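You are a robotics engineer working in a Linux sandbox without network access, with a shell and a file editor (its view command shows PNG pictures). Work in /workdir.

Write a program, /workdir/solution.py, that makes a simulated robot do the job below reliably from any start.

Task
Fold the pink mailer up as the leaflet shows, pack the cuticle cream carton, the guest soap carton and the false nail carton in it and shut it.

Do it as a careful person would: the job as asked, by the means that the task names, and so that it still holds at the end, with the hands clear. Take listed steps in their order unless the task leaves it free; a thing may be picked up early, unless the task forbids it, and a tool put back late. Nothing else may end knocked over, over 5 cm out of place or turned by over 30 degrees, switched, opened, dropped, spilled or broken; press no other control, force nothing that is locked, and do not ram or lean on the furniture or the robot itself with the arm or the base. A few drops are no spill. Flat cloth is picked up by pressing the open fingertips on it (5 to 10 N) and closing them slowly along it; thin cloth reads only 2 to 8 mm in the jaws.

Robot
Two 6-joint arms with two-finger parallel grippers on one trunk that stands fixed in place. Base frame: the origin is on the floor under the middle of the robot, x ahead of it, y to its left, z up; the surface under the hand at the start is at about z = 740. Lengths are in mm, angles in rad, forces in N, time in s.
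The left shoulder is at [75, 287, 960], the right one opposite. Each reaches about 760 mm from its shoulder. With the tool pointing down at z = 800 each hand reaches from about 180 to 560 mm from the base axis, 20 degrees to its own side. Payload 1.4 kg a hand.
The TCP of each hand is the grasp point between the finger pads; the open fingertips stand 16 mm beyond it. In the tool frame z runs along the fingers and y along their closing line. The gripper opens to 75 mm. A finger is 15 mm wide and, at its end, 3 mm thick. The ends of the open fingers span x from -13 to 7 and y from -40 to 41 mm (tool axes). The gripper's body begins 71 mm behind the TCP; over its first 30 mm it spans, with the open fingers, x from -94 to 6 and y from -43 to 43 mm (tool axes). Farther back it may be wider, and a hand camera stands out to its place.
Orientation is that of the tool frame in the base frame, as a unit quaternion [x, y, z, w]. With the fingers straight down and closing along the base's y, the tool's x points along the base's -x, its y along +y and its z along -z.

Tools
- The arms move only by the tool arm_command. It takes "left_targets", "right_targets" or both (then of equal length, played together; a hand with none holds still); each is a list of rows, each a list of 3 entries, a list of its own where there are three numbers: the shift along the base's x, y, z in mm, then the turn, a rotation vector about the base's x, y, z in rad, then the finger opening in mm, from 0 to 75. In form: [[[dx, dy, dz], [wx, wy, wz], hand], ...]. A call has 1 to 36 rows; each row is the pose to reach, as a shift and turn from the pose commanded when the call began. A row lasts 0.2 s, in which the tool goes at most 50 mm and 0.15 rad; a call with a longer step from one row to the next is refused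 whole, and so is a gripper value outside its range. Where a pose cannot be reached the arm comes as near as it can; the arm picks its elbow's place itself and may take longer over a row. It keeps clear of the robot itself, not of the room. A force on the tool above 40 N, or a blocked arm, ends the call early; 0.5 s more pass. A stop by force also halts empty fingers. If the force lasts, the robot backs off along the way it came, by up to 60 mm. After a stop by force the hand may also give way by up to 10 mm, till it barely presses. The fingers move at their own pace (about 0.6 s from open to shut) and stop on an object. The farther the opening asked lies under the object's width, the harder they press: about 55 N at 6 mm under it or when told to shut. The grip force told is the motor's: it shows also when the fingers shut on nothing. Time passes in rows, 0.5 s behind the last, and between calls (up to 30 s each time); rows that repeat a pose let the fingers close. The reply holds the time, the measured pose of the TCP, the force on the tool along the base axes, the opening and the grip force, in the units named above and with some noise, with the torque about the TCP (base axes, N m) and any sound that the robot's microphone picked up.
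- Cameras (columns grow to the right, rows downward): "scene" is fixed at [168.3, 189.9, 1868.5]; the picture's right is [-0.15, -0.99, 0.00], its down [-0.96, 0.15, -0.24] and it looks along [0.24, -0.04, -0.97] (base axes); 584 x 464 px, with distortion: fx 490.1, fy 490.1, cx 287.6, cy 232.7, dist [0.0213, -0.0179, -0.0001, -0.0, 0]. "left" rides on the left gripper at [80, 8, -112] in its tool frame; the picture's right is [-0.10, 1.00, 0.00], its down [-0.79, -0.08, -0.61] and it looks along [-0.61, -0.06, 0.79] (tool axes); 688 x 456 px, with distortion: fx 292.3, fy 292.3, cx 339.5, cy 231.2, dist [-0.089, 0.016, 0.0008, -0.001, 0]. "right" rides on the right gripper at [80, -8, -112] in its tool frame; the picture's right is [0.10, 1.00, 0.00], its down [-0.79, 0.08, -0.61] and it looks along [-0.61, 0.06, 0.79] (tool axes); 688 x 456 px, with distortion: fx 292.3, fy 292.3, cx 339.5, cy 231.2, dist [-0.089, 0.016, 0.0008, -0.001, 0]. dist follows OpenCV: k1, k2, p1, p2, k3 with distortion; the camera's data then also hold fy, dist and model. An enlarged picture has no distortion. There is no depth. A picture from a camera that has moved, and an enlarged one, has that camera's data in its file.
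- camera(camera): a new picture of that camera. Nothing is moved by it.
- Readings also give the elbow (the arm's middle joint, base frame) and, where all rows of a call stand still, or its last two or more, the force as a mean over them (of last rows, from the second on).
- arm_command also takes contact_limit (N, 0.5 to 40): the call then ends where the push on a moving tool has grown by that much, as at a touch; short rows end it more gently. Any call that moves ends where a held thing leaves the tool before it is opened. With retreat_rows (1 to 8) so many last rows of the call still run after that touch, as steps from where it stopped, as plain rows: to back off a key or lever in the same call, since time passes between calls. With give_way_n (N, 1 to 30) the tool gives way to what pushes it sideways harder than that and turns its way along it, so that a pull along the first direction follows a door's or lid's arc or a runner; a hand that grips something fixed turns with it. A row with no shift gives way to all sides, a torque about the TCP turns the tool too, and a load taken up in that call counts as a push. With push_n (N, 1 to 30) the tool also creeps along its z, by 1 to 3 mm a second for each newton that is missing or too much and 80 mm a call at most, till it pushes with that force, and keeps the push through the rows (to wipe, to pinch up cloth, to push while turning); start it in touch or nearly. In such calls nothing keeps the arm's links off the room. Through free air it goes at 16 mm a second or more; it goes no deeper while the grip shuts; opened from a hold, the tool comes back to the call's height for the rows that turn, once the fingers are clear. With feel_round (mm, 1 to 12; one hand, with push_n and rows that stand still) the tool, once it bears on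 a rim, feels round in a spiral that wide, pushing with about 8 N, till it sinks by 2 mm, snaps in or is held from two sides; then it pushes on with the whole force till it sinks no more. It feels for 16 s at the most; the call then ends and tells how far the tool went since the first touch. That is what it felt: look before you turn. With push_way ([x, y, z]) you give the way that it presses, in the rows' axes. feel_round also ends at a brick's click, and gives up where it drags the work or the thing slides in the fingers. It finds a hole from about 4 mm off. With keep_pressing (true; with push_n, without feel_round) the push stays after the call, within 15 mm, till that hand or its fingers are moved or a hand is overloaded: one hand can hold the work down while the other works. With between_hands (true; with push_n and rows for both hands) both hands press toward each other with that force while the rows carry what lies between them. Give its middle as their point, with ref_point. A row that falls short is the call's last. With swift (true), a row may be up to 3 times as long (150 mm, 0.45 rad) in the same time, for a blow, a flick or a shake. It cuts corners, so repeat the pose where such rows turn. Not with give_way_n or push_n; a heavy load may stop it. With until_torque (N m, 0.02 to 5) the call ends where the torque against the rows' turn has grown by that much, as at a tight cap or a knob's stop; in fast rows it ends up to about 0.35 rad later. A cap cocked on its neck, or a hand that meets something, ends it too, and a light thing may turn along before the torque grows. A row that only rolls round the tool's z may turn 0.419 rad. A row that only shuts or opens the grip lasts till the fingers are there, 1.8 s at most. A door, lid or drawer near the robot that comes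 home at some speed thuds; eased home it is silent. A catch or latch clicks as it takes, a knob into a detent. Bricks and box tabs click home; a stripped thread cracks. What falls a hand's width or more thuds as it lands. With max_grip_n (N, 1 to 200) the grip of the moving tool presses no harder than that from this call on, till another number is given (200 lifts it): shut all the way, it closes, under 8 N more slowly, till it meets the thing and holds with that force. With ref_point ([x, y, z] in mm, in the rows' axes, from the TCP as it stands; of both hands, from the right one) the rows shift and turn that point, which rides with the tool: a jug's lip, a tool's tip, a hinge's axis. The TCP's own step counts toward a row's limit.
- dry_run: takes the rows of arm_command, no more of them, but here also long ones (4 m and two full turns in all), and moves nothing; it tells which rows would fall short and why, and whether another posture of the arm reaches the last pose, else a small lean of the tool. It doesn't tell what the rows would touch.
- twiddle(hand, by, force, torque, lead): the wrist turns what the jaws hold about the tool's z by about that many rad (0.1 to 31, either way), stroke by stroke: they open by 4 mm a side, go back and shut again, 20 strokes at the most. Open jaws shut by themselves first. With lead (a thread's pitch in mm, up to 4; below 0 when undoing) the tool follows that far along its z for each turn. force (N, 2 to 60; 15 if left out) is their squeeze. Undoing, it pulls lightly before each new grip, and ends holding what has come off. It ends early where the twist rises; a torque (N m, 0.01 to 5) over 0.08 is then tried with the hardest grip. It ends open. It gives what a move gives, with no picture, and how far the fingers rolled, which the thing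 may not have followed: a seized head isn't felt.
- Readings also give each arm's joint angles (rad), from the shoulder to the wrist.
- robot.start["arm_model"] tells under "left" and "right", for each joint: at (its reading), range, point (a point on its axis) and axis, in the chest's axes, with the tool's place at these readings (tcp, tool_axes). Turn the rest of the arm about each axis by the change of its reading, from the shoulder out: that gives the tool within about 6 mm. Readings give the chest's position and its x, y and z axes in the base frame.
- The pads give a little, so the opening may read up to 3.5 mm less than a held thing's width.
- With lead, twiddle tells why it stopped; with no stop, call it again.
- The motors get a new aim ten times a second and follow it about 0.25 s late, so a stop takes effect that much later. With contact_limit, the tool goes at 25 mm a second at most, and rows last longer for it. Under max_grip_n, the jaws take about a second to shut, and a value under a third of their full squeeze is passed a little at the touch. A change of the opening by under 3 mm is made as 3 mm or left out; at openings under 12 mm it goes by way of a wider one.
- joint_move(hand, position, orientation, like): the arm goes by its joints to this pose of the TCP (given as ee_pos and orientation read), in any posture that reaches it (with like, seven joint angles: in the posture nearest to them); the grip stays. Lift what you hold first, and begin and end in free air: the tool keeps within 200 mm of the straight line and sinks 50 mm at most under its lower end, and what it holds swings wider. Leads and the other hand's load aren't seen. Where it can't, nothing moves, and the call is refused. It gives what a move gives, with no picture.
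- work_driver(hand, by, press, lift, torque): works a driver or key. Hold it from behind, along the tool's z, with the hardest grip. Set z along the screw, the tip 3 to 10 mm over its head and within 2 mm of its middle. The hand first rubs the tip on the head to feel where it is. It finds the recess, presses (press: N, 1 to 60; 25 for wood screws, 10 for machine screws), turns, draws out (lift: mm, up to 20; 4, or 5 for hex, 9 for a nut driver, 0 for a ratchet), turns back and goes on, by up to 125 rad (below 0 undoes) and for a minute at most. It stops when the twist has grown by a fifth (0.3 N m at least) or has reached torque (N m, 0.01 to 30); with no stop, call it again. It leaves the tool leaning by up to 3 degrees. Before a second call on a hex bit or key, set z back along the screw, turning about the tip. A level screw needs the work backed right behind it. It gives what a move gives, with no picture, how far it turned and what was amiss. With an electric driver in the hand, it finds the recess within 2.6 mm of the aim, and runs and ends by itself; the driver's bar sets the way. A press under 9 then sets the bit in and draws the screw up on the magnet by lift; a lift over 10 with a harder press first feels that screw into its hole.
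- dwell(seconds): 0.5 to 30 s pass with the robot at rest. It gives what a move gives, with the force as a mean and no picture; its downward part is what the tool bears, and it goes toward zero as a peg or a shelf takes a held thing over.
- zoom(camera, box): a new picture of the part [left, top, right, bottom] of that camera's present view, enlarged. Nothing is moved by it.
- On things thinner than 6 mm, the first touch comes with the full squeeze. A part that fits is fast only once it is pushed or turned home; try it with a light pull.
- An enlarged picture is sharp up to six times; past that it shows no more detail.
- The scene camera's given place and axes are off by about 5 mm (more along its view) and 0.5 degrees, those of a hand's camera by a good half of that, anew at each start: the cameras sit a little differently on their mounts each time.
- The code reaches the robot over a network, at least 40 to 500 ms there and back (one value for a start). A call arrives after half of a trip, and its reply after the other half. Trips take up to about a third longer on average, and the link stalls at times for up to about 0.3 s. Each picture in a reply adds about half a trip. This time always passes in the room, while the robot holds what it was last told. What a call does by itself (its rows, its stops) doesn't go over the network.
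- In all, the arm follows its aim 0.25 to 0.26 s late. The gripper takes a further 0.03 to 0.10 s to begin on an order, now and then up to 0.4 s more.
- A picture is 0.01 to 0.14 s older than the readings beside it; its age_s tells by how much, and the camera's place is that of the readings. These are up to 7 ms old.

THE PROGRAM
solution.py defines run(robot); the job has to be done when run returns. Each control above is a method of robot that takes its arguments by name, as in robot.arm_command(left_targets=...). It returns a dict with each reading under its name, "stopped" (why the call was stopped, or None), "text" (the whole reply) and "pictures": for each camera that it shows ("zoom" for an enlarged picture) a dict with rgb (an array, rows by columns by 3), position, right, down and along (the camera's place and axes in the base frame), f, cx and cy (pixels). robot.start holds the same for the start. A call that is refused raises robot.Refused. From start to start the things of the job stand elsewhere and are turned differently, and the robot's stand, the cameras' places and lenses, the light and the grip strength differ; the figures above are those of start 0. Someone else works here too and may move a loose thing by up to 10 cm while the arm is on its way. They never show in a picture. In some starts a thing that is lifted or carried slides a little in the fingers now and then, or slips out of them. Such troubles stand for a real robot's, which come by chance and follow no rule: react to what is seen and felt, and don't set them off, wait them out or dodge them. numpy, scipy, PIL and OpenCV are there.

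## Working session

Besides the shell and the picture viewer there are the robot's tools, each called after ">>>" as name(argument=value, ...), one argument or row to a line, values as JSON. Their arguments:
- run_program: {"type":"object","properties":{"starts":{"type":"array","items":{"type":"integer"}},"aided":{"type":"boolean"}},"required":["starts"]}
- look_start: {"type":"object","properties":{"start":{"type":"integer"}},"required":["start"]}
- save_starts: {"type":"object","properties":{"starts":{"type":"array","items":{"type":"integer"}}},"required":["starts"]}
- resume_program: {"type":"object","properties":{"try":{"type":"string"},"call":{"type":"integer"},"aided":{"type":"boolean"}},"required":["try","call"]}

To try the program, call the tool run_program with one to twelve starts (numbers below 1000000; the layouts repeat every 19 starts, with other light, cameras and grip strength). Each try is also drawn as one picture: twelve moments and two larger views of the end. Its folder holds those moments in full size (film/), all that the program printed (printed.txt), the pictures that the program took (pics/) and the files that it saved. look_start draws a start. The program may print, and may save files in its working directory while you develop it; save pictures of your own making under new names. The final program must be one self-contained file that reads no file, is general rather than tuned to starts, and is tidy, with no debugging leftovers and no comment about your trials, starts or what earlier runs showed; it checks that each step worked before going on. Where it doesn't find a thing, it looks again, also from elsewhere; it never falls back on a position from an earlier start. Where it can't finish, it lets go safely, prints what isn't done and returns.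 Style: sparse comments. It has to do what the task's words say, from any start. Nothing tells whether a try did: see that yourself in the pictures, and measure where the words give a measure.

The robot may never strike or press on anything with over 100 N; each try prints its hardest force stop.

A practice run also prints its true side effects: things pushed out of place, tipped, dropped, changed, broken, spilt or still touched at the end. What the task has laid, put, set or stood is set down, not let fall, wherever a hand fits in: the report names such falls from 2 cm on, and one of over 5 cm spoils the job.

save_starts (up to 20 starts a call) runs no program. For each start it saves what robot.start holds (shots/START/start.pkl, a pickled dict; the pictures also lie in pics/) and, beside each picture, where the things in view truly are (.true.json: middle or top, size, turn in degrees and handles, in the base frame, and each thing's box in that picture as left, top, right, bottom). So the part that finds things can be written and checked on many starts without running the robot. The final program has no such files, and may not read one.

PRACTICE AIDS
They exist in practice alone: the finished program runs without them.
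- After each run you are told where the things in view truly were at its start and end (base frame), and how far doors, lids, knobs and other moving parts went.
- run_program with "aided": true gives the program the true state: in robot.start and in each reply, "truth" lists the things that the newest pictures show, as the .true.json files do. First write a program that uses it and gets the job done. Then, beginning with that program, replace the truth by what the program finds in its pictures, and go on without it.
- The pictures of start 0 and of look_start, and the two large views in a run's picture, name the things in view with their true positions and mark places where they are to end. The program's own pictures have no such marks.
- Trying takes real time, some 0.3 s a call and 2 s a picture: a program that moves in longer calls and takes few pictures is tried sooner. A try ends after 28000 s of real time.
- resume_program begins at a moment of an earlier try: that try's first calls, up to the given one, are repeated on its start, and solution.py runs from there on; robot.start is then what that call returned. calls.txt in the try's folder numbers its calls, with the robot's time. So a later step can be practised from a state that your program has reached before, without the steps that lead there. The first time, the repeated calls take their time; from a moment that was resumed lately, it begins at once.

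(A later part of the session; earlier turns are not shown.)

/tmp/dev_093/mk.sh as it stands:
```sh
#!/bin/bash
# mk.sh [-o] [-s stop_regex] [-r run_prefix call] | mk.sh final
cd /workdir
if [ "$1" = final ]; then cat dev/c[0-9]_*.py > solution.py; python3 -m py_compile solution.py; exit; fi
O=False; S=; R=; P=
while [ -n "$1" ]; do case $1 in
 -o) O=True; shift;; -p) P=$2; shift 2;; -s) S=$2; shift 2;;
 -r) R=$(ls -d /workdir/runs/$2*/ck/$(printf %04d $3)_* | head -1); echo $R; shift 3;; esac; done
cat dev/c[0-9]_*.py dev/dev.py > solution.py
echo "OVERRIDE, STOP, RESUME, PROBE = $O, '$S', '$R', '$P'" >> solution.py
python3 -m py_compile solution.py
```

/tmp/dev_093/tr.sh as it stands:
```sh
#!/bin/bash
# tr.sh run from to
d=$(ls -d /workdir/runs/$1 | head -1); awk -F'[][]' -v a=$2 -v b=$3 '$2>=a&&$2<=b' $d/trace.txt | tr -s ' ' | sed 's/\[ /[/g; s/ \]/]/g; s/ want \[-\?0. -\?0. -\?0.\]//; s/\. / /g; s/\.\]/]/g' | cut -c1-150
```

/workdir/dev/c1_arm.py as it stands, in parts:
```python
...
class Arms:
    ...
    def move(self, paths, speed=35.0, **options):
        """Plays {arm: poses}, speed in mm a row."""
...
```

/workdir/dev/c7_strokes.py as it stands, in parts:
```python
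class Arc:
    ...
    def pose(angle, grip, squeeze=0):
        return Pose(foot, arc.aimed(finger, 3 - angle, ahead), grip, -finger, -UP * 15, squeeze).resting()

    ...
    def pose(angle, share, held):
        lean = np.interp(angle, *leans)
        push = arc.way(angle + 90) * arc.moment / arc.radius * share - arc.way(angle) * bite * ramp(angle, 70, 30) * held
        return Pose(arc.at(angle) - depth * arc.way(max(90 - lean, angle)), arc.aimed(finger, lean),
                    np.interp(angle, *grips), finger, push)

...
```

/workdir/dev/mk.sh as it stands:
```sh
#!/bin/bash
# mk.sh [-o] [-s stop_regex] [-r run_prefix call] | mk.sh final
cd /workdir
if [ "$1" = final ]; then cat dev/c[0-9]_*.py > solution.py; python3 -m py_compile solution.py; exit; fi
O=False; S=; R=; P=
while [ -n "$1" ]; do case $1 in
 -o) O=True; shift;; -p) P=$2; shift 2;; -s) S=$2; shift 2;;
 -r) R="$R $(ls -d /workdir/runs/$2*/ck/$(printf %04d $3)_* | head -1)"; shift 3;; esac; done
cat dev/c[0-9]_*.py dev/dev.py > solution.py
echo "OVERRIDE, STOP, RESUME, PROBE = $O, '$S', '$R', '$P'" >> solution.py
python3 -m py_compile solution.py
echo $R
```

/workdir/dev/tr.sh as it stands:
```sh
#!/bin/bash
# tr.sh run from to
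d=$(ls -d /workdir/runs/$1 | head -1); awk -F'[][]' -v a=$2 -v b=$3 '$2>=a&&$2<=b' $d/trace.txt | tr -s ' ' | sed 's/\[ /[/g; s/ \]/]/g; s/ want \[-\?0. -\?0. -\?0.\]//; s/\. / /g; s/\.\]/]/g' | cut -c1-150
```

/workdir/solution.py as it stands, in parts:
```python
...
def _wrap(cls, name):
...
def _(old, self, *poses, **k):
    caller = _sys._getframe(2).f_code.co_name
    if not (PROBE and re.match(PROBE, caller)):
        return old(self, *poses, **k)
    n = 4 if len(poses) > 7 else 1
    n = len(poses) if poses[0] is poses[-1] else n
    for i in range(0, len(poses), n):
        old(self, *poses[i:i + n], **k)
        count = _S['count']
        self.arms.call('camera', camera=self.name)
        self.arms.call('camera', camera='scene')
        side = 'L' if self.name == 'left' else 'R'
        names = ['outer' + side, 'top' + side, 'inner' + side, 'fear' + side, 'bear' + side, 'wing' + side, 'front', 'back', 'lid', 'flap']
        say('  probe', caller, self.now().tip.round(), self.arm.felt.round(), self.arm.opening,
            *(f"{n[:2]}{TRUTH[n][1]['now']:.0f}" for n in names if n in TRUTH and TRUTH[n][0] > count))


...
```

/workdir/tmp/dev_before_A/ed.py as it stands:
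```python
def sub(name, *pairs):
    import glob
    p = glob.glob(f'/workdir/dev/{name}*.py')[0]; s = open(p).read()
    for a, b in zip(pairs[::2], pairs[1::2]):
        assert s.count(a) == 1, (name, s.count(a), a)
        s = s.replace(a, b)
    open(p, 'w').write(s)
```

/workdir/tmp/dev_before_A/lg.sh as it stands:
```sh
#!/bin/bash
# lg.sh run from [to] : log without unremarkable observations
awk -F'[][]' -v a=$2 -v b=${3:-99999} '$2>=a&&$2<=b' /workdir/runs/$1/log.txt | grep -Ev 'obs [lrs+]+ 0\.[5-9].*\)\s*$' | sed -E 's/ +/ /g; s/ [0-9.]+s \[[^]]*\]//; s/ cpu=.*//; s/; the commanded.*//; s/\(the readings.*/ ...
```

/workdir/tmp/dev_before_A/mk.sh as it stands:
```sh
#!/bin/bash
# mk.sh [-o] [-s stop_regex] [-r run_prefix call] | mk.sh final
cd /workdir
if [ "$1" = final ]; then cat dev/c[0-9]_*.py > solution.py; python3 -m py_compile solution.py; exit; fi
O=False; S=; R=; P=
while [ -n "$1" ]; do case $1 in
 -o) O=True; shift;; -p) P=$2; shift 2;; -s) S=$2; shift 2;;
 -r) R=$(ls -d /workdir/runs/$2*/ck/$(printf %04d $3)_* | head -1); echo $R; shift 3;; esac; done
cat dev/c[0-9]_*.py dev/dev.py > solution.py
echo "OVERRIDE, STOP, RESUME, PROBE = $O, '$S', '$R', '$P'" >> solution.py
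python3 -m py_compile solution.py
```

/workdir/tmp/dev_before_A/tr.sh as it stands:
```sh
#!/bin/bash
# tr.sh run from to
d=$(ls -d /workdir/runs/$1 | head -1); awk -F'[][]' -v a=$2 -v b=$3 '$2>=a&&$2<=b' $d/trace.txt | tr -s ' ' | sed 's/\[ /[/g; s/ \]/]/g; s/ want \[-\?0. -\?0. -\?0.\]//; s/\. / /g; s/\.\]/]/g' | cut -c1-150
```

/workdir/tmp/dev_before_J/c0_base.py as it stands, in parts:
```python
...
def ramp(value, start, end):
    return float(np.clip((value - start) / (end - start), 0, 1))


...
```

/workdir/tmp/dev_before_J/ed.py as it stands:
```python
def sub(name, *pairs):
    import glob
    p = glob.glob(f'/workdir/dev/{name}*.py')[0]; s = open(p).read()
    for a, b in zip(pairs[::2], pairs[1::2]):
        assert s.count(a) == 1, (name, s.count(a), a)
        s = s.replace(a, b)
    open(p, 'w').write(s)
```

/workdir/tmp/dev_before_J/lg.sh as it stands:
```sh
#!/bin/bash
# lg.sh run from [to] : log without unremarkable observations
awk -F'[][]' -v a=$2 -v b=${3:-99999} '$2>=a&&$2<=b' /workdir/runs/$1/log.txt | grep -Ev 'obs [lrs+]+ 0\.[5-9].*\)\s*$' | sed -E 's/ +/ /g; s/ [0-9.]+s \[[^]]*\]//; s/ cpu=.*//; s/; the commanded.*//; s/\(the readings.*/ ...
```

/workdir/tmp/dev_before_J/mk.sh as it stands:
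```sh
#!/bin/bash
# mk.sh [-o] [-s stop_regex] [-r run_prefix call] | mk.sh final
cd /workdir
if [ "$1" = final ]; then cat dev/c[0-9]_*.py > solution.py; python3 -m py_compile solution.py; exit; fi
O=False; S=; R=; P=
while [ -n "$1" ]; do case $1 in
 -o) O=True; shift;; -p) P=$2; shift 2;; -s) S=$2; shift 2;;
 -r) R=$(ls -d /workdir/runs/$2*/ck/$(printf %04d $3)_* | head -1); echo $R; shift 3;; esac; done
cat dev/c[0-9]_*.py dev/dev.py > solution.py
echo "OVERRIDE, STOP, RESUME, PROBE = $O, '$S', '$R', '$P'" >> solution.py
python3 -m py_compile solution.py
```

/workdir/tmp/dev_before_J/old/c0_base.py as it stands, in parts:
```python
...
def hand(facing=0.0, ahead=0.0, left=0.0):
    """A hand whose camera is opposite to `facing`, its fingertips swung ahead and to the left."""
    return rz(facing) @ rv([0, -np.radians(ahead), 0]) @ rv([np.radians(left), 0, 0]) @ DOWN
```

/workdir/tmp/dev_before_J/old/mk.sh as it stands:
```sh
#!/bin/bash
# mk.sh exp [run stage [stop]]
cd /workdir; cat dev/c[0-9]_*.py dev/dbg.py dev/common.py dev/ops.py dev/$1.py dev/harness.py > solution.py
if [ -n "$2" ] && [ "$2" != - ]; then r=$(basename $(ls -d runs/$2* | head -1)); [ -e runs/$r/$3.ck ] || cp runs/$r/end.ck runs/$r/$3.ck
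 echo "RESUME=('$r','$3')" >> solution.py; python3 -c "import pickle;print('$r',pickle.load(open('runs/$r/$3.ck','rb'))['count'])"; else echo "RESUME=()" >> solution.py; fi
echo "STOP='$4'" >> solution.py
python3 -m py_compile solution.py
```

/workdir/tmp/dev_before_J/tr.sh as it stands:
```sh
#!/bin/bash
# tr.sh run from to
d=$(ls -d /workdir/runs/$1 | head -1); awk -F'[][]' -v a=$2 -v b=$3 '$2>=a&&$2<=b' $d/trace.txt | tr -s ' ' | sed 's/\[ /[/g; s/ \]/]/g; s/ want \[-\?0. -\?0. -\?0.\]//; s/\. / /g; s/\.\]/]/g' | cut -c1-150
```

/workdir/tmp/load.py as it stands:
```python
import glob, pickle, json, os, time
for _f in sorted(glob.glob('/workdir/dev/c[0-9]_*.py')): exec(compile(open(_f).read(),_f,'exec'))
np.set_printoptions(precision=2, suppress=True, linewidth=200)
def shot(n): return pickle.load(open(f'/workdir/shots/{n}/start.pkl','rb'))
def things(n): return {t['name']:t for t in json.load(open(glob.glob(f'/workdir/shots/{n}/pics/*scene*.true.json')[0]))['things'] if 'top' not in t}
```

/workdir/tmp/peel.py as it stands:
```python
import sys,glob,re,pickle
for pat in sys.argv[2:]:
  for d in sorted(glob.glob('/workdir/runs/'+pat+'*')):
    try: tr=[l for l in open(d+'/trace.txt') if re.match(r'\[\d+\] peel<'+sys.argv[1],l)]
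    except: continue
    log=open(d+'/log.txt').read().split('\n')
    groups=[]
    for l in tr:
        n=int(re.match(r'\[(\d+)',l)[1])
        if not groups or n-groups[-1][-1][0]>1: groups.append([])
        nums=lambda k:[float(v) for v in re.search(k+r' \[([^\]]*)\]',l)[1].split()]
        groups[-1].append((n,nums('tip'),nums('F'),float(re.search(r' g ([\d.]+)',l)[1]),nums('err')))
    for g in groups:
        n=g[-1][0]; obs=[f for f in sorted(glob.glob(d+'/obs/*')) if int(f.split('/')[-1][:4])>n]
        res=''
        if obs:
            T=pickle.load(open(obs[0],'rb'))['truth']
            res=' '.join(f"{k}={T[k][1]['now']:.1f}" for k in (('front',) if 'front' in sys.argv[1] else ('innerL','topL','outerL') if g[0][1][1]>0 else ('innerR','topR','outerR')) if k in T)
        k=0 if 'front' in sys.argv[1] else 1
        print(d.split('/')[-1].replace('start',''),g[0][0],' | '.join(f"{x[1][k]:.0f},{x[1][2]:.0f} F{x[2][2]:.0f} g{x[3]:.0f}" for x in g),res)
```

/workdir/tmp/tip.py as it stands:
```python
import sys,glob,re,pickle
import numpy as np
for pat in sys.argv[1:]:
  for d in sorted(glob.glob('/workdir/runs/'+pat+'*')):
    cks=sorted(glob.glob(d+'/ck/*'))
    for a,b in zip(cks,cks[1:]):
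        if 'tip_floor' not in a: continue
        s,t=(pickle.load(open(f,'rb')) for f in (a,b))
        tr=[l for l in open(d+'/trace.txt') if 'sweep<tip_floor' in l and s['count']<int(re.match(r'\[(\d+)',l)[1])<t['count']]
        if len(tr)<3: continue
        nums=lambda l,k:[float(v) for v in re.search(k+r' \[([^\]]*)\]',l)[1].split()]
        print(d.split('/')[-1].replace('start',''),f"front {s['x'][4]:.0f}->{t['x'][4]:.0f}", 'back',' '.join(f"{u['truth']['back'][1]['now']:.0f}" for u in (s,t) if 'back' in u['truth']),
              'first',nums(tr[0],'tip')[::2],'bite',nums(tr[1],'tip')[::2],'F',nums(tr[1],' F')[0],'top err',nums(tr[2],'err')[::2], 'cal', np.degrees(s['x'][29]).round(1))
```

```bash
cd /workdir; bash dev/tr.sh 103_start23 309 328 | cut -c1-170; echo; bash dev/tr.sh 103_start18 262 296 | cut -c1-170; for r in 103_start*; do :; done; for r in runs/103_start*; do echo $r $(grep -A3 -m1 '== force_front' $r/log.txt | tail -0) $(awk '/== force_front/{f=1} /== tuck/{f=0} f' $r/log.txt | grep -oE 'front=[-0-9~/!]*|fear[LR]=[-0-9~/!]*' | tr '\n' ' '); done | cut -c1-250
```

```text
[310] approach<sweep l tip [-116.1 -48.1 57.1] err [0.7 -0.1 0.1] F [1.9 1.5 -0.8] g 75.1 
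[311] sweep<force_front l tip [-119.3 -48.3 7.2] err [-2.5 -0.3 0.2] F [-0.4 0.1 2] g 75.1 
[312] settle<sweep l tip [-116.9 -47.4 6.5] err [-0.1 0.6 -0.5] F [-1.8 -1.3 1.3] g 75.1 
[313] sweep<force_front l tip [-109.4 -46.3 6.6] err [1.3 1.7 -0.5] want [3.4 0 0.5] F [-6.4 0.7 2.6] g 75.1 
[314] sweep<force_front l tip [-39.7 -46.8 52] err [4.3 1.2 0] want [4.8 -0 -0.8] F [-6 -0.1 0] g 29.6 
[316] track<force_front l tip [-38.1 -45.6 52.8] err [0.1 2.4 -0] want [4.6 0 -1.3] F [-2.2 -1 0.4] g 29.6 
[317] track<force_front l tip [-29 -46 48.4] err [-1.1 3.7 -0.5] want [4.2 -0 -2.3] F [-4.2 1.3 3.1] g 29.6 
[318] track<force_front l tip [-18 -47.7 42.1] err [-0.3 3.4 -0.9] want [3.7 0 -3.1] F [-3.2 0.7 3.3] g 29.3 
[319] track<force_front l tip [-10.7 -48 34.9] err [-0.6 3.3 -0.3] want [3 -0 -3.8] F [-6.5 1.7 14.7] g 29.3 
[320] overbend<force_front l tip [-8.3 -47.5 29.8] err [-2.1 0.5 0.6] want [4 0 -6.9] F [-14.6 2.6 26.6] g 29.3 
[321] overbend<force_front l tip [-7.6 -47.5 24.3] err [-4 0.5 0] want [4.9 -0 -11] F [-16.4 6.6 33.2] g 29.3 
[322] overbend<force_front l tip [-5.3 -47.4 19.9] err [-3.6 0.6 -0.1] want [4.6 -0 -13.2] F [-14.1 3.7 32.1] g 29.0 
[323] overbend<force_front l tip [-3.7 -47.5 16.3] err [-3.2 0.5 -0.2] want [3.6 0 -13.5] F [-11.7 4.3 28.8] g 29.0 
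[324] overbend<force_front l tip [-2.6 -47.5 13.4] err [-2.8 0.5 -0.4] want [2.9 0 -13.7] F [-11.9 5.2 30.8] g 29.0 
[325] overbend<force_front l tip [-55.8 -46.3 55.1] err [7.2 1.7 1.8] F [3.1 1.1 -0.4] g 29.3 
[326] leave<force_front l tip [-56.5 -44.6 104.7] err [7.2 1.7 -0.4] F [0.8 -0.8 -1.7] g 29.3 
[327] go<survey l tip [-58.1 90.6 124.8] err [-3.1 0.6 -0.2] F [-1.9 -2.5 -1.3] g 0.0 

[262] sweep<force_front l tip [-120.5 -49 0.7] err [-2.3 -1 0.3] F [-1.5 1.1 2.3] g 75.1 
[263] settle<sweep l tip [-118.1 -48 0.3] err [0.1 0 -0.2] F [-0.2 -1.3 0.7] g 75.1 
[264] sweep<force_front l tip [-111.3 -47.1 0.8] err [0.9 0.9 0.3] want [3.3 -0 0.9] F [-5.7 0.8 0.1] g 75.1 
[265] sweep<force_front l tip [-39.4 -45.3 52.3] err [4.6 2.7 0.4] want [4.8 0 -0.8] F [-5.8 0.9 -0.3] g 29.3 
[267] track<force_front l tip [-38.7 -46.6 52.3] err [-0.5 1.4 -0.6] want [4.6 -0 -1.3] F [-3.6 -1.3 0.7] g 29.3 
[268] track<force_front l tip [-28.2 -47.6 47.9] err [-0.8 1.3 -1] want [4.2 0 -2.3] F [-2.1 -0.3 2.5] g 29.2 
[269] track<force_front l tip [-18.4 -47.5 42] err [-0.6 1.7 -1] want [3.7 0 -3.1] F [-2.5 1.2 3.3] g 29.2 
[270] track<force_front l tip [-11.8 -48 34.9] err [-2 1.5 -0.3] want [3 -0 -3.8] F [-8.2 3 17.1] g 29.0 
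[271] overbend<force_front l tip [-8.7 -48.7 29.7] err [-2.5 -0.7 0.6] want [4 0 -6.9] F [-15.9 4.9 26.8] g 29.2 
[272] overbend<force_front l tip [-7.4 -48.5 27.4] err [-3.9 -0.5 3.1] want [4.9 -0 -11] F [-8.7 3.7 20.7] g 29.0 stopped in row 2 (left hand): the fo
[273] take_up<overbend r tip [-0.7 -185.4 4.1] err [3.2 0.4 0.2] want [0 0 -24] F [-0.5 -2.2 21.8] g 74.9 
[274] track<overbend l tip [-12.7 -47.9 37.5] err [2.2 0.1 -2.5] want [2.8 0 -2.8] F [1.3 1.1 -0.9] g 29.0 
[275] track<overbend l tip [-19.2 -47.5 44.7] err [4.5 0.5 -1] want [3.3 -0 -2.3] F [-1.5 0.3 -2.1] g 29.2 
[276] track<overbend l tip [-19.3 -46.7 42.5] err [2.8 1.7 -0.5] want [3.1 -0 -2.6] F [-0.7 0.7 2.9] g 29.0 
[277] track<overbend l tip [-16.4 -48.5 33.9] err [-1.7 0.8 -2.7] want [2.6 0 -3.1] F [-1.8 0.7 4.5] g 29.0 
[278] overbend<force_front l tip [-12.4 -48.7 26] err [-6.2 -0.7 -3.1] want [4 0 -6.9] F [-13.6 3.5 28.1] g 29.0 
[279] overbend<force_front l tip [-11.9 -49.4 20] err [-8.3 -1.4 -4.2] want [4.9 -0 -11] F [-14.3 5.9 32] g 29.0 
[280] overbend<force_front l tip [-7.8 -49.3 19.5] err [-6 -1.3 -0.5] want [4.6 -0 -13.2] F [-9.6 2.9 21.3] g 28.8 stopped in row 2 (left hand): the f
[281] take_up<overbend r tip [-0.2 -186.2 4.1] err [3.7 -0.3 0.2] want [0 0 -24] F [-1.6 -2.5 16.4] g 74.9 
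[282] track<overbend l tip [-15.9 -47.2 37.5] err [-0.9 0.8 -2.4] want [2.8 0 -2.8] F [0.8 -0.6 -1.1] g 29.2 
[283] track<overbend l tip [-14.5 -46.4 45.6] err [7.1 2.1 -0.1] want [3.3 -0 -2.3] F [-0.4 1.2 -2.1] g 29.0 
[284] track<overbend l tip [-20.5 -47.8 41.9] err [2.7 1.9 -1.1] want [3.1 -0 -2.6] F [1.9 0.2 -0.7] g 29.0 
[285] track<overbend l tip [-17.2 -48.5 33.9] err [-2.2 1.3 -2.8] want [2.6 0 -3.1] F [-1.6 -1.1 3.5] g 29.0 
[286] overbend<force_front l tip [-11.5 -48.4 24.8] err [-5.3 -0.4 -4.3] want [4 0 -6.9] F [-6.7 0.4 10.7] g 29.0 
[287] overbend<force_front l tip [-9.7 -48.4 20.7] err [-6.2 -0.4 -3.5] want [4.9 -0 -11] F [-11.9 1.9 25.1] g 29.0 
[288] overbend<force_front l tip [-7.5 -48.7 16.5] err [-5.7 -0.7 -3.5] want [4.6 -0 -13.2] F [-9.4 4.1 25] g 28.8 
[289] overbend<force_front l tip [-9 -49.2 12.3] err [-8.5 -1.2 -4.2] want [3.6 0 -13.5] F [-13 3.5 30.1] g 28.8 
[290] overbend<force_front l tip [-8.7 -49.6 11.4] err [-8.9 -1.6 -2.4] want [2.9 0 -13.7] F [-14.1 5.2 36.8] g 28.8 stopped in row 1 (left hand): the
[291] take_up<overbend r tip [0.1 -185.6 4.1] err [4 0.2 0.2] want [0 0 -24] F [-1.2 -2.8 20.5] g 74.9 
[292] overbend<force_front l tip [-61.8 -47.8 52.5] err [1.2 0.2 -0.8] F [3 0.2 -1.1] g 29.0 
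[293] leave<force_front l tip [-64.5 -46.8 102.9] err [5.4 1 0.4] F [0.5 -0.7 -1.6] g 29.0 
[294] go<survey l tip [-60 91.1 123.3] err [-5 1.1 -1.7] F [-2.7 -2.2 -0.1] g 0.0 
runs/103_start18 front=91~0/92 front=96~0/97 fearL=-42~0/-43 fearR=-43~1/-43
runs/103_start21 front=93~0/94 front=78~0/78 fearL=-39~0/-39 fearR=-41~1/-39 front=114~0/114 front=95~0/96 fearR=-44~1/-42
runs/103_start22 front=96~0/97 front=94~0/94 fearL=-40~0/-41 fearR=-42~1/-41
runs/103_start23 front=94~0/95 front=79~0/79 fearL=-38~0/-38 fearR=-39~0/-38 front=93~0/93 front=78~0/78 front=91~0/92 front=79~0/79 front=114~0/114 front=78~0/78 front=92~0/92 front=78~0/78 front=92~0/92 front=79~0/79
runs/103_start25 front=93~0/94 fearL=-41~1/-42 fearR=-42~1/-42
runs/103_start29 front=94~0/94 fearL=-39~0/-39 fearR=-41~1/-39
runs/103_start37 front=90~0/91 fearL=-37~0/-38 fearR=-40~1/-38
runs/103_start8 front=87~0/88 fearL=-35~0/-36 fearR=-37~1/-36
```

```bash
cd /workdir; bash dev/mk.sh -p 'overbend|leave' -s 'tuck_ear_1_back' -r 103_start23 306; cat >> solution.py <<'EOF'
@_wrap(Job, 'force_front')
def _(old, self):
    if self.attempt > 1: raise SystemExit
    old(self)
EOF
sed -i 's/n = 4 if len(poses) > 7 else 1/n = 2 if len(poses) > 7 else 1/' solution.py
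```

```text
/workdir/runs/103_start23/ck/0306_force_front.pkl
```

>>> resume_program(
  try="103_start23",
  call=306,
  aided=true,
)

```text
start 23: the program ran to its end; ended at 502 s after 58 calls; force stops 0; side effects: gift right inner is still touched; picture: runs/104_start23/film.png
truly, at the start (base frame, mm): pink mailer middle [378.0, 148.0, 741.0], turned -47.0 degrees; cuticle cream carton middle [421.0, -310.0, 753.0], turned -9.0 degrees; pink mailer top [381.0, 151.0, 743.0], turned -47.0 degrees; guest soap carton middle [430.0, -250.0, 752.0], turned -9.0 degrees; false nail carton middle [440.0, -189.0, 752.0], turned -9.0 degrees; pink mailer front wall middle [317.0, 92.0, 741.0], turned to 0.0 degrees (shut 90.0, open 0.0); gift tray middle [430.0, -250.0, 746.0], turned -9.0 degrees; pink mailer right front ear middle [390.0, 14.0, 741.0], turned to -0.0 degrees (shut 90.0, open 0.0); pink mailer left front ear middle [245.0, 172.0, 741.0], turned to -0.0 degrees (shut 90.0, open 0.0); pink mailer right outer wall middle [459.0, 60.0, 741.0], turned to -0.0 degrees (shut 90.0, open 0.0); pink mailer left outer wall middle [296.0, 236.0, 741.0], turned to -0.0 degrees (shut 90.0, open 0.0); pink mailer back wall middle [439.0, 204.0, 741.0], turned to -0.0 degrees (shut 90.0, open 0.0); pink mailer right wall top middle [482.0, 34.0, 741.0], turned to -0.0 degrees (shut 90.0, open 0.0); pink mailer left wall top middle [273.0, 262.0, 741.0], turned to -0.0 degrees (shut 90.0, open 0.0); pink mailer right back ear middle [510.0, 124.0, 741.0], turned to 0.0 degrees (shut 90.0, open 0.0); pink mailer left back ear middle [365.0, 282.0, 741.0], turned to 0.0 degrees (shut 90.0, open 0.0)
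truly, at the end (base frame, mm): pink mailer middle [356.0, 263.0, 742.0], turned -109.0 degrees; cuticle cream carton middle [421.0, -310.0, 753.0], turned -9.0 degrees; pink mailer top [360.0, 262.0, 743.0], turned -109.0 degrees; guest soap carton middle [430.0, -250.0, 752.0], turned -9.0 degrees; false nail carton middle [440.0, -189.0, 752.0], turned -9.0 degrees; pink mailer right inner wall middle [295.0, 84.0, 741.0], turned to 0.2 degrees (shut 90.0, open 0.0); pink mailer right wall top middle [306.0, 117.0, 741.0], turned to -0.2 degrees (shut 90.0, open 0.0); pink mailer right outer wall middle [317.0, 149.0, 742.0], turned to 0.0 degrees (shut 90.0, open 0.0); pink mailer left front ear middle [329.0, 380.0, 772.0], turned to -40.1 degrees (shut 90.0, open 0.0); pink mailer right back ear middle [383.0, 144.0, 772.0], turned to -35.4 degrees (shut 90.0, open 0.0); pink mailer right front ear middle [262.0, 187.0, 772.0], turned to -40.1 degrees (shut 90.0, open 0.0); pink mailer left lid wing middle [435.0, 342.0, 854.0], turned to 1.5 degrees (shut 90.0, open 0.0); pink mailer front wall middle [310.0, 279.0, 773.0], turned to 93.5 degrees (shut 90.0, open 0.0); pink mailer right lid wing middle [370.0, 152.0, 854.0], turned to 0.1 degrees (shut 90.0, open 0.0); pink mailer lid middle [402.0, 247.0, 854.0], turned to 1.4 degrees (shut 90.0, open 0.0); pink mailer tuck flap middle [399.0, 248.0, 932.0], turned to -0.0 degrees (shut 90.0, open 0.0)
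truly, parts that move: pink mailer front wall turns from 90 (shut) to 0 (open) degrees: 0 at the start, 0 to 163.5 on the way, 93.5 at the end; pink mailer right front ear turns from 90 (shut) to 0 (open) degrees: -0 at the start, -78.3 to -0 on the way, -40.1 at the end; pink mailer left front ear turns from 90 (shut) to 0 (open) degrees: -0 at the start, -78.3 to -0 on the way, -40.1 at the end; pink mailer right outer wall turns from 90 (shut) to 0 (open) degrees: -0 at the start, -0.8 to 1.2 on the way, 0 at the end; pink mailer left outer wall turns from 90 (shut) to 0 (open) degrees: -0 at the start, -0 to 0.6 on the way, 0 at the end; pink mailer back wall turns from 90 (shut) to 0 (open) degrees: -0 at the start, -0.1 to 156.6 on the way, 90.8 at the end; pink mailer right wall top turns from 90 (shut) to 0 (open) degrees: -0 at the start, -0.2 to 0.5 on the way, -0.2 at the end; pink mailer left wall top turns from 90 (shut) to 0 (open) degrees: -0 at the start, -0 to -0 on the way, 0 at the end
```

```bash
cd /workdir; cut -c1-160 runs/104_start23/log.txt | head -44
```

```text
[0] resume /workdir/runs/103_start23/ck/0306_force_front.pkl 0.3732050807568972
[306] == force_front t=0 cpu=1
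[309]   obs l+s 0.78  0.1s [340. 261. -17.] d(-8,-5,0.1) front=17~0/17 back=92~0/92 bearL=-37~0 bearR=-37~1/-35
[315]   obs s 0.92  0.1s [350. 257. -19.] d(-6,-6,0.0) front=93~0/94
[322]   probe overbend [ -8. -48.  30.] [-12.   8.  27.] 29.3 fe-15 fr146 ba91 li1 fl-0
[325]   probe overbend [ -8. -48.  24.] [-13.  11.  31.] 29.3 fe-27 fr150 ba91 li1 fl-0
[328]   probe overbend [ -5. -47.  20.] [-10.   8.  29.] 29.0 fe-44 fr155 ba91 li1 fl-0
[331]   probe overbend [ -2. -47.  17.] [-8.  7. 27.] 29.0 fe-69 be-35 fr162 ba91 li1
[334]   probe overbend [ -2. -47.  13.] [-9.  8. 29.] 29.0 fe-78 be-35 fr164 ba91 li1
[337]   probe overbend [ -0. -47.  19.] [-0.  2.  4.] 29.3 fe-76 be-35 fr161 ba91 li1
[340]   probe overbend [ -6. -46.  30.] [ 2. -1. -0.] 29.3 fe-41 fr147 ba91 li1 fl-0
[343]   probe overbend [-13. -47.  40.] [-1.  0. -3.] 29.3 fe-40 fr134 ba91 li1 fl-0
[346]   probe overbend [-16. -46.  50.] [-1.  1. -1.] 29.3 fe-40 fr125 ba91 li1 fl-0
[349]   probe overbend [-30. -48.  54.] [ 0.  1. -2.] 29.3 fe-40 fr111 ba91 li1 fl-0
[352]   probe overbend [-43. -48.  56.] [-2.  1. -1.] 29.3 fe-40 fr98 ba91 li1 fl-0
[355]   probe overbend [-60. -48.  53.] [ 1. -1. -1.] 29.3 fe-40 fr94 ba91 li1 fl-0
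[358]   probe leave [-59. -47.  52.] [-2. -1.  1.] 29.3 fe-40 fr94 ba91 li1 fl-0
[361]   probe leave [-61. -46. 102.] [-0. -1. -1.] 29.3 fe-40 fr94 ba91 li1 fl-0
[364]   obs l+s 0.89  0.4s [350. 258. -19.] d(-6,-5,0.0) fearL=-40~0/-40 fearR=-42~1/-40
[364] == tuck_ear_1_back t=502 cpu=2
```

```bash
cd /workdir/dev; cat > /tmp/e6.py <<'EOF'
from ed import sub
sub('c7', """        if angle > 162:
            break
""", """        if angle >= pushes[-2][0]:
            break
""", """    hand.move(*(pose(a, 4.5 * ramp(a, 85, 160)) for a in np.linspace(angle, 79, 14)), speed=12)
""", """    back = *np.linspace(angle, 140, 12), *np.linspace(135, 79, 12)
    hand.move(*(pose(a, 4.5 * ramp(a, 85, 160)) for a in back), speed=12)
""")
sub('c8', """        if self['front'] < 83:
            return (self.peel_front""", """        \"\"\"Ears that stay bent back show that the wall has been over far enough to stand.\"\"\"
        if self['front'] < 70 or self['fearL'] + self['fearR'] > -40:
            return (self.peel_front""",
"""((150, 8), (156, 12), (161, 14), (165, 14), (168, 14)))""", """((150, 8), (156, 12), (160, 14), (163.5 + 2 * self.attempt, 14)))""",
"""dict(front=88, fearL=-35, fearR=-35)""", """dict(front=88, fearL=-32, fearR=-32)""")
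EOF
PYTHONPATH=. python3 /tmp/e6.py; cd ..; grep -n -B3 -A3 REJECTED runs/103_start21/log.txt | cut -c1-200; python3 tmp/tip.py 103 | cut -c1-150;  python3 tmp/peel.py peel_side 103_start2[19] | cut -c1-260; python3 tmp/peel.py peel_front 103_start29 | cut -c1-260; for r in 21 29; do bash dev/lg.sh 103_start$r 560 850 | grep -A12 -m1 'peel_side_-1' | cut -c1-150; done
```

```text
3-[4]    locate green scene True d[-10.1  12.8  -0.5] -1 tilt 0
4-[5]    locate orange scene True d[-10.   11.3   0. ] -0 tilt 0
5-[6]    locate purple scene True d[-10.5   9.   -0.5] 1 tilt 0
6:[9]   obs l 0.19 REJECTED 0.0s [430. 203. -39.] d(-6,8,-0.9)
7-[12]   obs l 0.45  0.0s [429. 203. -39.] d(-7,8,-0.9)
8-[15]   obs l 0.72  0.0s [430. 203. -39.] d(-6,8,-0.9)
9-[18]   obs l 0.66  0.0s [429. 203. -39.] d(-7,8,-0.8)
--
21-[76]   obs l+s 0.76  0.0s [328. 268. -16.] d(-5,8,-0.8)
22-[89]   obs l+s 0.71  0.3s [341. 269. -16.] d(-5,8,-0.0)
23-[92]   obs l 0.59  0.0s [341. 269. -16.] d(-5,8,-0.1)
24:[95]   obs l 0.31 REJECTED 0.0s [341. 269. -16.] d(-5,8,-0.1)
25:[98]   obs l 0.22 REJECTED 0.0s [341. 269. -16.] d(-5,8,-0.1)
26-[102]   obs l 0.64  0.0s [341. 269. -16.] d(-5,8,-0.1)
27:[105]   obs l 0.29 REJECTED 0.0s [341. 269. -16.] d(-5,8,-0.1)
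28-[108]   obs l 0.54  0.0s [341. 269. -16.] d(-5,8,-0.1)
29-[111]   obs l 0.79  0.0s [341. 269. -16.] d(-5,8,-0.1)
30-[114]   obs l 0.81  0.0s [341. 269. -16.] d(-5,8,-0.1)
103_18 front 9->11 back 0 32 first [-117.7, 1.1] bite [-112.2, 1.2] F -7.9 top err [7.5, 1.2] cal 3.9
103_21 front 12->17 back -0 6 first [-116.3, 1.2] bite [-109.0, 3.7] F -6.0 top err [11.6, 4.2] cal 2.0
103_21 front 17->18 back 6 32 first [-114.5, 19.9] bite [-104.7, 21.8] F -6.4 top err [6.9, 2.1] cal 2.0
103_22 front 12->18 back -0 32 first [-118.3, 1.7] bite [-109.8, 3.6] F -5.3 top err [8.5, 2.3] cal 0.9
103_23 front 12->17 back -0 32 first [-118.1, 1.9] bite [-110.7, 3.0] F -0.8 top err [7.3, 1.5] cal -0.4
103_25 front 13->19 back -0 32 first [-117.0, 3.0] bite [-109.2, 2.6] F -5.3 top err [8.4, 0.5] cal -0.5
103_29 front 13->18 back -0 32 first [-117.2, 1.8] bite [-109.9, 2.0] F -7.1 top err [6.7, 2.1] cal 1.0
103_37 front 11->15 back -0 32 first [-118.3, 0.6] bite [-111.2, 1.8] F -7.5 top err [4.8, 1.6] cal 3.9
103_8 front 12->14 back 0 33 first [-119.6, 0.8] bite [-109.3, 2.8] F -5.2 top err [5.8, 2.3] cal 6.0
103_21 456 152,4 F26 g74 | 155,4 F18 g63 | 152,3 F25 g63 | 158,4 F16 g75 | 157,4 F22 g75 | 155,4 F18 g62 | 152,2 F13 g60 | 159,4 F17 g75 innerL=11.5 topL=-0.2 outerL=0.0
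103_21 630 -153,1 F21 g74 | -153,2 F22 g67 | -148,1 F22 g64 | -154,2 F19 g74 | -154,2 F20 g74 | -153,2 F21 g64 | -149,1 F18 g58 | -157,2 F19 g75 innerR=7.6 topR=-0.8 outerR=0.1
103_21 684 -152,2 F21 g74 | -154,2 F19 g67 | -150,2 F20 g61 | -156,2 F18 g75 | -156,2 F22 g75 | -153,2 F21 g61 | -149,2 F20 g60 | -157,2 F19 g75 innerR=11.9 topR=-1.3 outerR=0.1
103_29 424 152,3 F25 g74 | 154,3 F16 g64 | 152,2 F23 g63 | 156,3 F18 g75 | 156,2 F22 g75 | 154,3 F19 g63 | 154,2 F14 g58 | 160,3 F18 g73 innerL=10.6 topL=-0.6 outerL=0.1
103_29 605 -151,1 F22 g75 | -152,2 F20 g70 | -147,2 F22 g65 | -153,2 F20 g75 | -153,2 F21 g75 | -152,2 F19 g67 | -150,1 F16 g59 | -157,1 F20 g75 innerR=7.9 topR=-0.7 outerR=0.1
103_29 661 -151,1 F23 g75 | -153,2 F20 g63 | -150,1 F19 g58 | -156,1 F20 g75 | -156,1 F21 g75 | -154,2 F21 g61 | -149,1 F18 g58 | -156,1 F20 g73 innerR=12.2 topR=-1.5 outerR=0.1
103_29 161 -45,-0 F18 g75 | -45,1 F17 g68 | -41,-1 F14 g53 | -49,1 F20 g75 | -49,1 F19 g75 | -48,1 F20 g64 | -45,-3 F14 g52 | -52,0 F20 g73 front=3.5
103_29 187 -46,0 F20 g75 | -45,0 F22 g68 | -46,0 F18 g65 | -49,0 F20 g75 | -49,0 F20 g75 | -47,1 F22 g65 | -48,-0 F13 g59 | -53,1 F21 g75 front=13.1
[612] == peel_side_-1 t=1040
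[641] obs r+s 0.69 d(-5,9,-0.6) innerR=8~1
[641] == raise_side_-1 t=1089
[668] obs r+s 0.70 d(-4,8,-0.5) innerR=11~3
[668] == peel_side_-1 t=1130
[695] == raise_side_-1 t=1177
[720] obs r+s 0.82 d(-4,8,0.1) outerR=38~0 topR=7~2/1! innerR=12~2/17!
[720] == lock_side_-1 t=1216
[723] obs r+s 0.85 d(-5,8,0.1) topR=6~2/1! innerR=13~2/17!
[740] seat_side<lock_side heard: click
[752] obs r+s 0.72 d(-5,9,-0.5) outerR=90~0/90 topR=94~4/95 innerR=86~4
[755] == pack_0 t=1276
[755] carry [339. 163. -10.]
[586] == peel_side_-1 t=920
[589] obs r+s 0.87 d(-6,1,-0.6) fearR=92~0/88!
[616] obs r+s 0.84 d(-7,1,-0.7) fearR=91~0/88! innerR=7~1
[616] == raise_side_-1 t=969
[642] obs r+s 0.83 d(-6,0,-0.7) fearR=91~0/88! innerR=11~2
[642] == peel_side_-1 t=1006
[645] obs r+s 0.90 d(-6,0,-0.7) fearR=91~0/88! topR=3~2/1
[672] == raise_side_-1 t=1055
[675] obs r+s 0.88 d(-7,1,-0.6) topR=3~2/-2! innerR=9~2/12!
[697] obs r+s 0.80 d(-5,-0,-0.2) outerR=39~0 topR=7~2/1! innerR=13~2/18!
[697] == lock_side_-1 t=1092
[700] obs r+s 0.88 d(-6,-0,-0.2) topR=6~2/1! innerR=13~2/18!
[726] seat_side<lock_side heard: click
```

```bash
cd /workdir; sed -n 20,42p runs/103_start21/log.txt | cut -c1-150; cat tmp/ob.py | head -40; python3 tmp/ob.py 103_start21 98
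```

```text
[73]    drag [18.  1.]
[76]   obs l+s 0.76  0.0s [328. 268. -16.] d(-5,8,-0.8)
[89]   obs l+s 0.71  0.3s [341. 269. -16.] d(-5,8,-0.0)
[92]   obs l 0.59  0.0s [341. 269. -16.] d(-5,8,-0.1)
[95]   obs l 0.31 REJECTED 0.0s [341. 269. -16.] d(-5,8,-0.1)
[98]   obs l 0.22 REJECTED 0.0s [341. 269. -16.] d(-5,8,-0.1)
[102]   obs l 0.64  0.0s [341. 269. -16.] d(-5,8,-0.1)
[105]   obs l 0.29 REJECTED 0.0s [341. 269. -16.] d(-5,8,-0.1)
[108]   obs l 0.54  0.0s [341. 269. -16.] d(-5,8,-0.1)
[111]   obs l 0.79  0.0s [341. 269. -16.] d(-5,8,-0.1)
[114]   obs l 0.81  0.0s [341. 269. -16.] d(-5,8,-0.1)
[116]   obs s 0.78  0.0s [341. 269. -16.] d(-5,8,-0.1)
[119]   obs r 0.78  0.0s [341. 269. -16.] d(-5,8,-0.1)
[122]   obs r 0.80  0.0s [341. 269. -16.] d(-5,8,0.0)
[125]   obs r 0.75  0.0s [341. 269. -16.] d(-5,8,0.2)
[128]   obs r 0.78  0.0s [341. 269. -16.] d(-5,8,0.2)
[131]   obs r 0.73  0.0s [341. 269. -16.] d(-5,8,0.2)
[134]   obs r 0.70  0.0s [341. 269. -16.] d(-5,8,0.2)
[137]   obs r 0.80  0.0s [341. 269. -16.] d(-5,8,0.2)
[139]   obs s 0.78  0.0s [341. 269. -16.] d(-5,8,0.1)
[139]   cal left [ 0.1 -0.3  0.6  2.  -0.  -0.7] [ 7.5  4.5 -2.2] stretch -7.0 1.5
[139]   cal right [-0.1  0.6  0.5 -2.8 -0.   1.6] [-16.3  13.2   0.9] stretch 2.0 3.8
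[139] == peel_front t=229 cpu=10
import sys
exec(open('/workdir/tmp/load.py').read())
_d = open('/workdir/dev/dev.py').read()
_S = {}; TRUTH = {}
exec(_d[_d.index('def _restore'):_d.index("@_wrap(World, 'observe')")])
def picture(run, count):
    p = pickle.load(open(f'/workdir/runs/{run}/im/{count}.pkl', 'rb')); p['rgb'] = cv2.imdecode(p['rgb'], 1)
    return p
class R0: pass
_jobs = {}
def load(run, count, k=0):
    s = pickle.load(open(sorted(glob.glob(f'/workdir/runs/{run}/obs/{count:04d}_*'), key=lambda f: int(f.split('_')[-1][:-4]))[k], 'rb'))
    if run not in _jobs:
        r = R0(); r.start = pickle.load(open(f'/workdir/runs/{run}/start.pkl', 'rb')); _jobs[run] = Job(r)
    w = _jobs[run]; TRUTH.clear(); _restore(w, s); _S['shown'] = {n: w[n] for n in BLANK.index}
    views = []
    for cam, c in s['views']:
        pic = picture(run, c); w.arms.call = lambda *a, **k: {'pictures': {cam: pic}}
        v = w.view(cam); v.rgb = cv2.undistort(np.ascontiguousarray(pic['rgb'][:, :, ::-1]), np.r_[np.c_[np.diag(v.f), v.c], [UP]], vec(*pic.get('dist', np.zeros(5)))); v.count = c
        views.append(v)
    return w, views, s
def draw(w, v):
    im = v.rgb.copy(); im[v.hidden > 0] = im[v.hidden > 0] * 0.6 + (60, 0, 0)
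    own, pts, uv, across, _, plain = v.rim(*w.frames())
    for p, pl in zip(uv, plain): cv2.circle(im, tuple(np.int32(p * 8)), 10, (0, 200, 0) if pl else (0, 255, 255), -1, cv2.LINE_AA, 3)
    return cv2.resize(im, None, fx=456 / im.shape[0], fy=456 / im.shape[0])
def sheet(ims, cols=2, width=1300):
    W = max(i.shape[1] for i in ims); ims = [np.pad(i, ((0, 0), (0, W - i.shape[1]), (0, 0))) for i in ims]; ims += [0 * ims[0]] * (-len(ims) % cols)
    im = np.vstack([np.hstack(ims[i:i + cols]) for i in range(0, len(ims), cols)]); k = min(1, width / im.shape[1])
    cv2.imwrite('/workdir/tmp/a.png', cv2.resize(im, None, fx=k, fy=k, interpolation=cv2.INTER_AREA))
if __name__ == '__main__':
    ims = []
    for c in sys.argv[2:]:
        w, views, s = load(sys.argv[1], *map(int, c.split('.')))
        print('prior', {n: f'{w[n]:.0f}~{w.spread(n):.0f}' for n in BLANK.index if w[n] or w.spread(n)})
        ok = w.observe(views, *s['args'][0], **s['args'][1]); print(ok, w.place, _compare(w, views[0].count))
        ims += [draw(w, v) for v in views]
    sheet(ims)
prior {'floor': '-0~-0', 'front': '0~0', 'back': '0~-0', 'lid': '0~0', 'fearL': '0~0', 'outerL': '-0~0', 'fearR': '0~0', 'bearR': '-0~0', 'outerR': '-0~0'}
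False [340.84 268.89 -16.13] d(-5,8,-0.1)
```

View /workdir/tmp/a.png

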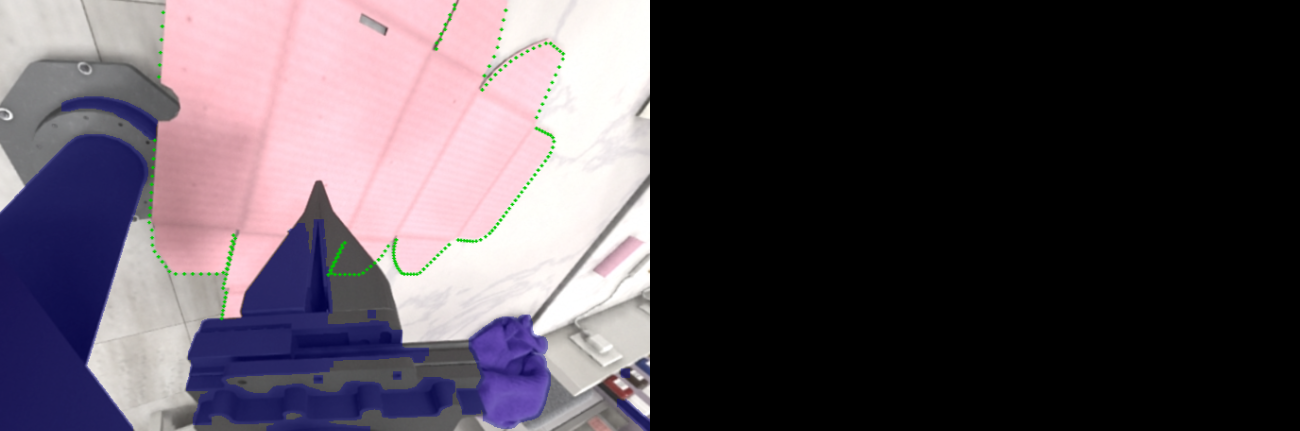

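```bash
cd /workdir; sed -n '/^def white_of/,$p' dev/c2_blank.py
```

```text
def white_of(picture):
    """The colour of the pale surroundings, which tells the camera's cast."""
    rgb = np.float32(picture['rgb']).reshape(-1, 3)
    rgb = rgb[rgb.sum(1) >= np.percentile(rgb.sum(1), 60)]
    red = (rgb[:, 0] - rgb[:, 1]) / rgb.sum(1)
    return np.median(rgb[red <= np.percentile(red, 70)], axis=0)


class View:
    """A picture freed of its lens and colour cast; R holds its right, down and along as columns."""

    # Hue, its tolerance and the least chroma.
    HUES = {'pink': (-11, 24, 0.06), 'orange': (27, 12, 0.12), 'green': (165, 25, 0.055), 'purple': (272, 32, 0.045)}

    def __init__(self, picture, white):
        self.p = vec(*picture['position'])
        self.R = Rot.from_matrix(np.transpose([picture[k] for k in ('right', 'down', 'along')])).as_matrix()
        self.f, self.c = vec(picture['f'], picture.get('fy', picture['f'])), vec(picture['cx'], picture['cy'])
        lens = np.r_[np.c_[np.diag(self.f), self.c], [UP]]
        rgb = cv2.undistort(np.float32(picture['rgb']), lens, vec(*picture.get('dist', np.zeros(5)))) / white
        self.size = np.array(rgb.shape[1::-1])
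        self.light, self.red = rgb.mean(2), rgb[..., 0] - rgb[..., 1]
        hue, saturation, value = cv2.split(cv2.cvtColor(cv2.GaussianBlur(rgb, (3, 3), 0), cv2.COLOR_RGB2HSV))
        coloured = (saturation > 0.15) & (saturation * value > 0.06)
        self.tints = {name: (saturation * value > chroma) & (abs(wrap(hue - middle)) < width)
                      for name, (middle, width, chroma) in self.HUES.items()}
        self.colours = {name: coloured & tint for name, tint in self.tints.items()}
        self.robot = cv2.morphologyEx(np.uint8((value < 0.33) & ~coloured), cv2.MORPH_OPEN, np.ones((5, 5)))
        xx = xy = yy = 0
        for image in (np.log(self.light + 0.08), 1.5 * self.red / (self.light + 0.1)):
            image = cv2.GaussianBlur(image, (0, 0), 1)
            dx, dy = cv2.Sobel(image, -1, 1, 0) / 8, cv2.Sobel(image, -1, 0, 1) / 8
            xx, xy, yy = xx + dx * dx, xy + dx * dy, yy + dy * dy
        xx, xy, yy = (cv2.GaussianBlur(v, (0, 0), 1.2) for v in (xx, xy, yy))
        self.grain = np.dstack([xx - yy, 2 * xy]) / (xx + yy + 0.001)[..., None]

    def project(self, points):
        q = (points - self.p) @ self.R
        return np.clip(q[..., :2] / np.maximum(q[..., 2:], 5) * self.f + self.c, -8000, 8000)

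    def lift(self, uv, z):
        """The point at a height that is seen at a pixel."""
        ray = self.R @ np.r_[(uv - self.c) / self.f, 1]
        return self.p + ray * (z - self.p[2]) / ray[2]

    def inside(self, uv, border=3):
        return ((uv > border) & (uv < self.size - 1 - border)).all(-1)

    def hide(self, centres, radii):
        """Marks where these balls of the robot may be in the way, and weighs each pixel for the mailer."""
        depth = (centres - self.p) @ self.R[:, 2]
        for uv, z, r in zip(self.project(centres), depth, radii):
            if z > r:
                cv2.circle(self.robot, tuple(map(int, uv)), int(self.f[0] * (r + 3) / z), 1, -1)
        cartons = np.uint8(self.colours['orange'] | self.colours['green'] | self.colours['purple'])
        cartons = cv2.morphologyEx(cartons, cv2.MORPH_OPEN, np.ones((5, 5)))
        self.hidden = cv2.dilate(self.robot | cartons, np.ones((5, 5))) & ~self.colours['pink']
        self.evidence = np.float32(2.0 * self.colours['pink'] - 1 + self.hidden)[::2, ::2].copy()

    @staticmethod
    def sample(image, uv):
        uv = np.float32(uv)
        return cv2.remap(image, uv[..., 0], uv[..., 1], cv2.INTER_LINEAR, borderMode=cv2.BORDER_REPLICATE)

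    def rim(self, R, t):
        """The mailer's visible edge points, their outward directions in the picture, and which border on no pink."""
        own, mate = BLANK.owner, BLANK.mate
        points = np.einsum('nij,nj->ni', R[own], BLANK.points) + t[own]
        outward, onward = (np.einsum('nij,nj->ni', R[i], BLANK.outward) for i in (own, mate))
        normal, sight = R[own, :, 2], unit(self.p - points)
        along = np.cross(normal, outward)
        aside = unit(np.cross(sight, along))
        aside *= np.sign((aside * outward).sum(1))[:, None]
        facing, cut = (sight * normal).sum(1), own == mate
        beyond = BLANK.crossings(R, t, self.p, points)
        beyond[own, range(len(own))] = beyond[mate, range(len(own))] = 0
        seen = np.where(cut, abs(facing) > 0.12, (aside * onward).sum(1) < -0.02) & (beyond.min(0) > -1.5)
        plain = (beyond.max(0) < 4) | cut & ((sight * outward).sum(1) > 0.3)
        points = points + BOARD / 2 * np.where(cut[:, None], normal * np.sign(facing)[:, None], aside)
        uv = self.project(points)
        step = self.project(points + along) - uv
        across = unit(step[:, ::-1] * (1, -1))
        across *= np.sign(((self.project(points + aside) - uv) * across).sum(1))[:, None]
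        seen &= self.inside(uv) & (sight @ self.R[:, 2] < -0.5)
        seen &= self.sample(self.hidden, (uv + 2 * across)[None])[0] == 0
        return own[seen], points[seen], uv[seen], across[seen], norm(step[seen]) * BLANK.SPACING, plain[seen]

    def agreement(self, R, t):
        """How well the mailer so posed explains the pink area and the edges in the picture."""
        shape = np.zeros_like(self.evidence)
        for poly in np.int32(self.project(BLANK.corners @ R.transpose(0, 2, 1) + t[:, None]) * 4):
            cv2.fillConvexPoly(shape, poly, 1, shift=3)
        score = 4 * float((shape * self.evidence).sum())
        _, _, uv, across, length, _ = self.rim(R, t)
        if len(uv):
            (a, b), (u, v) = self.sample(self.grain, uv[None])[0].T, across.T
            score += 5 * length @ (a * (u * u - v * v) + b * 2 * u * v - 0.35)
        return score / 150

    def edges(self, uv, across, span):
        """How far outward the nearest step from pink to not pink lies; nan where there is none."""
        s = np.arange(-span - 2, span + 2.01, 0.5)
        line = uv[:, None] + across[:, None] * s[:, None]
        side = across[:, None, ::-1] * (1, -1)
        red = sum(self.sample(self.red, line + d * side) for d in (-1.5, 0, 1.5)) / 3
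        light, hidden = self.sample(self.light, line), self.sample(self.hidden, line)
        fall = red[:, 2:-6] + red[:, 1:-7] - red[:, 6:-2] - red[:, 7:-1]
        inner, outer = red[:, :-8] / (light[:, :-8] + 0.03), red[:, 8:] / (light[:, 8:] + 0.03)
        peak = (fall >= np.roll(fall, 1, 1)) & (fall > np.roll(fall, -1, 1))
        peak &= (inner > 0.18) & (fall > 0.5 * red[:, :-8]) & (outer < 0.8 * inner)
        peak &= (hidden[:, 8:] == 0) & (light[:, :-8] > 0.2) & self.inside(line[:, 4:-4], 2)
        peak[:, [0, -1]] = False
        s = s[4:-4]
        j = np.where(peak, abs(s), np.inf).argmin(1).clip(1, len(s) - 2)
        n = np.arange(len(j))
        a, b, c = fall[n, j - 1], fall[n, j], fall[n, j + 1]
        return np.where(peak[n, j], s[j] + 0.25 * (a - c) / np.minimum(a - 2 * b + c, -1e-6), np.nan)
```

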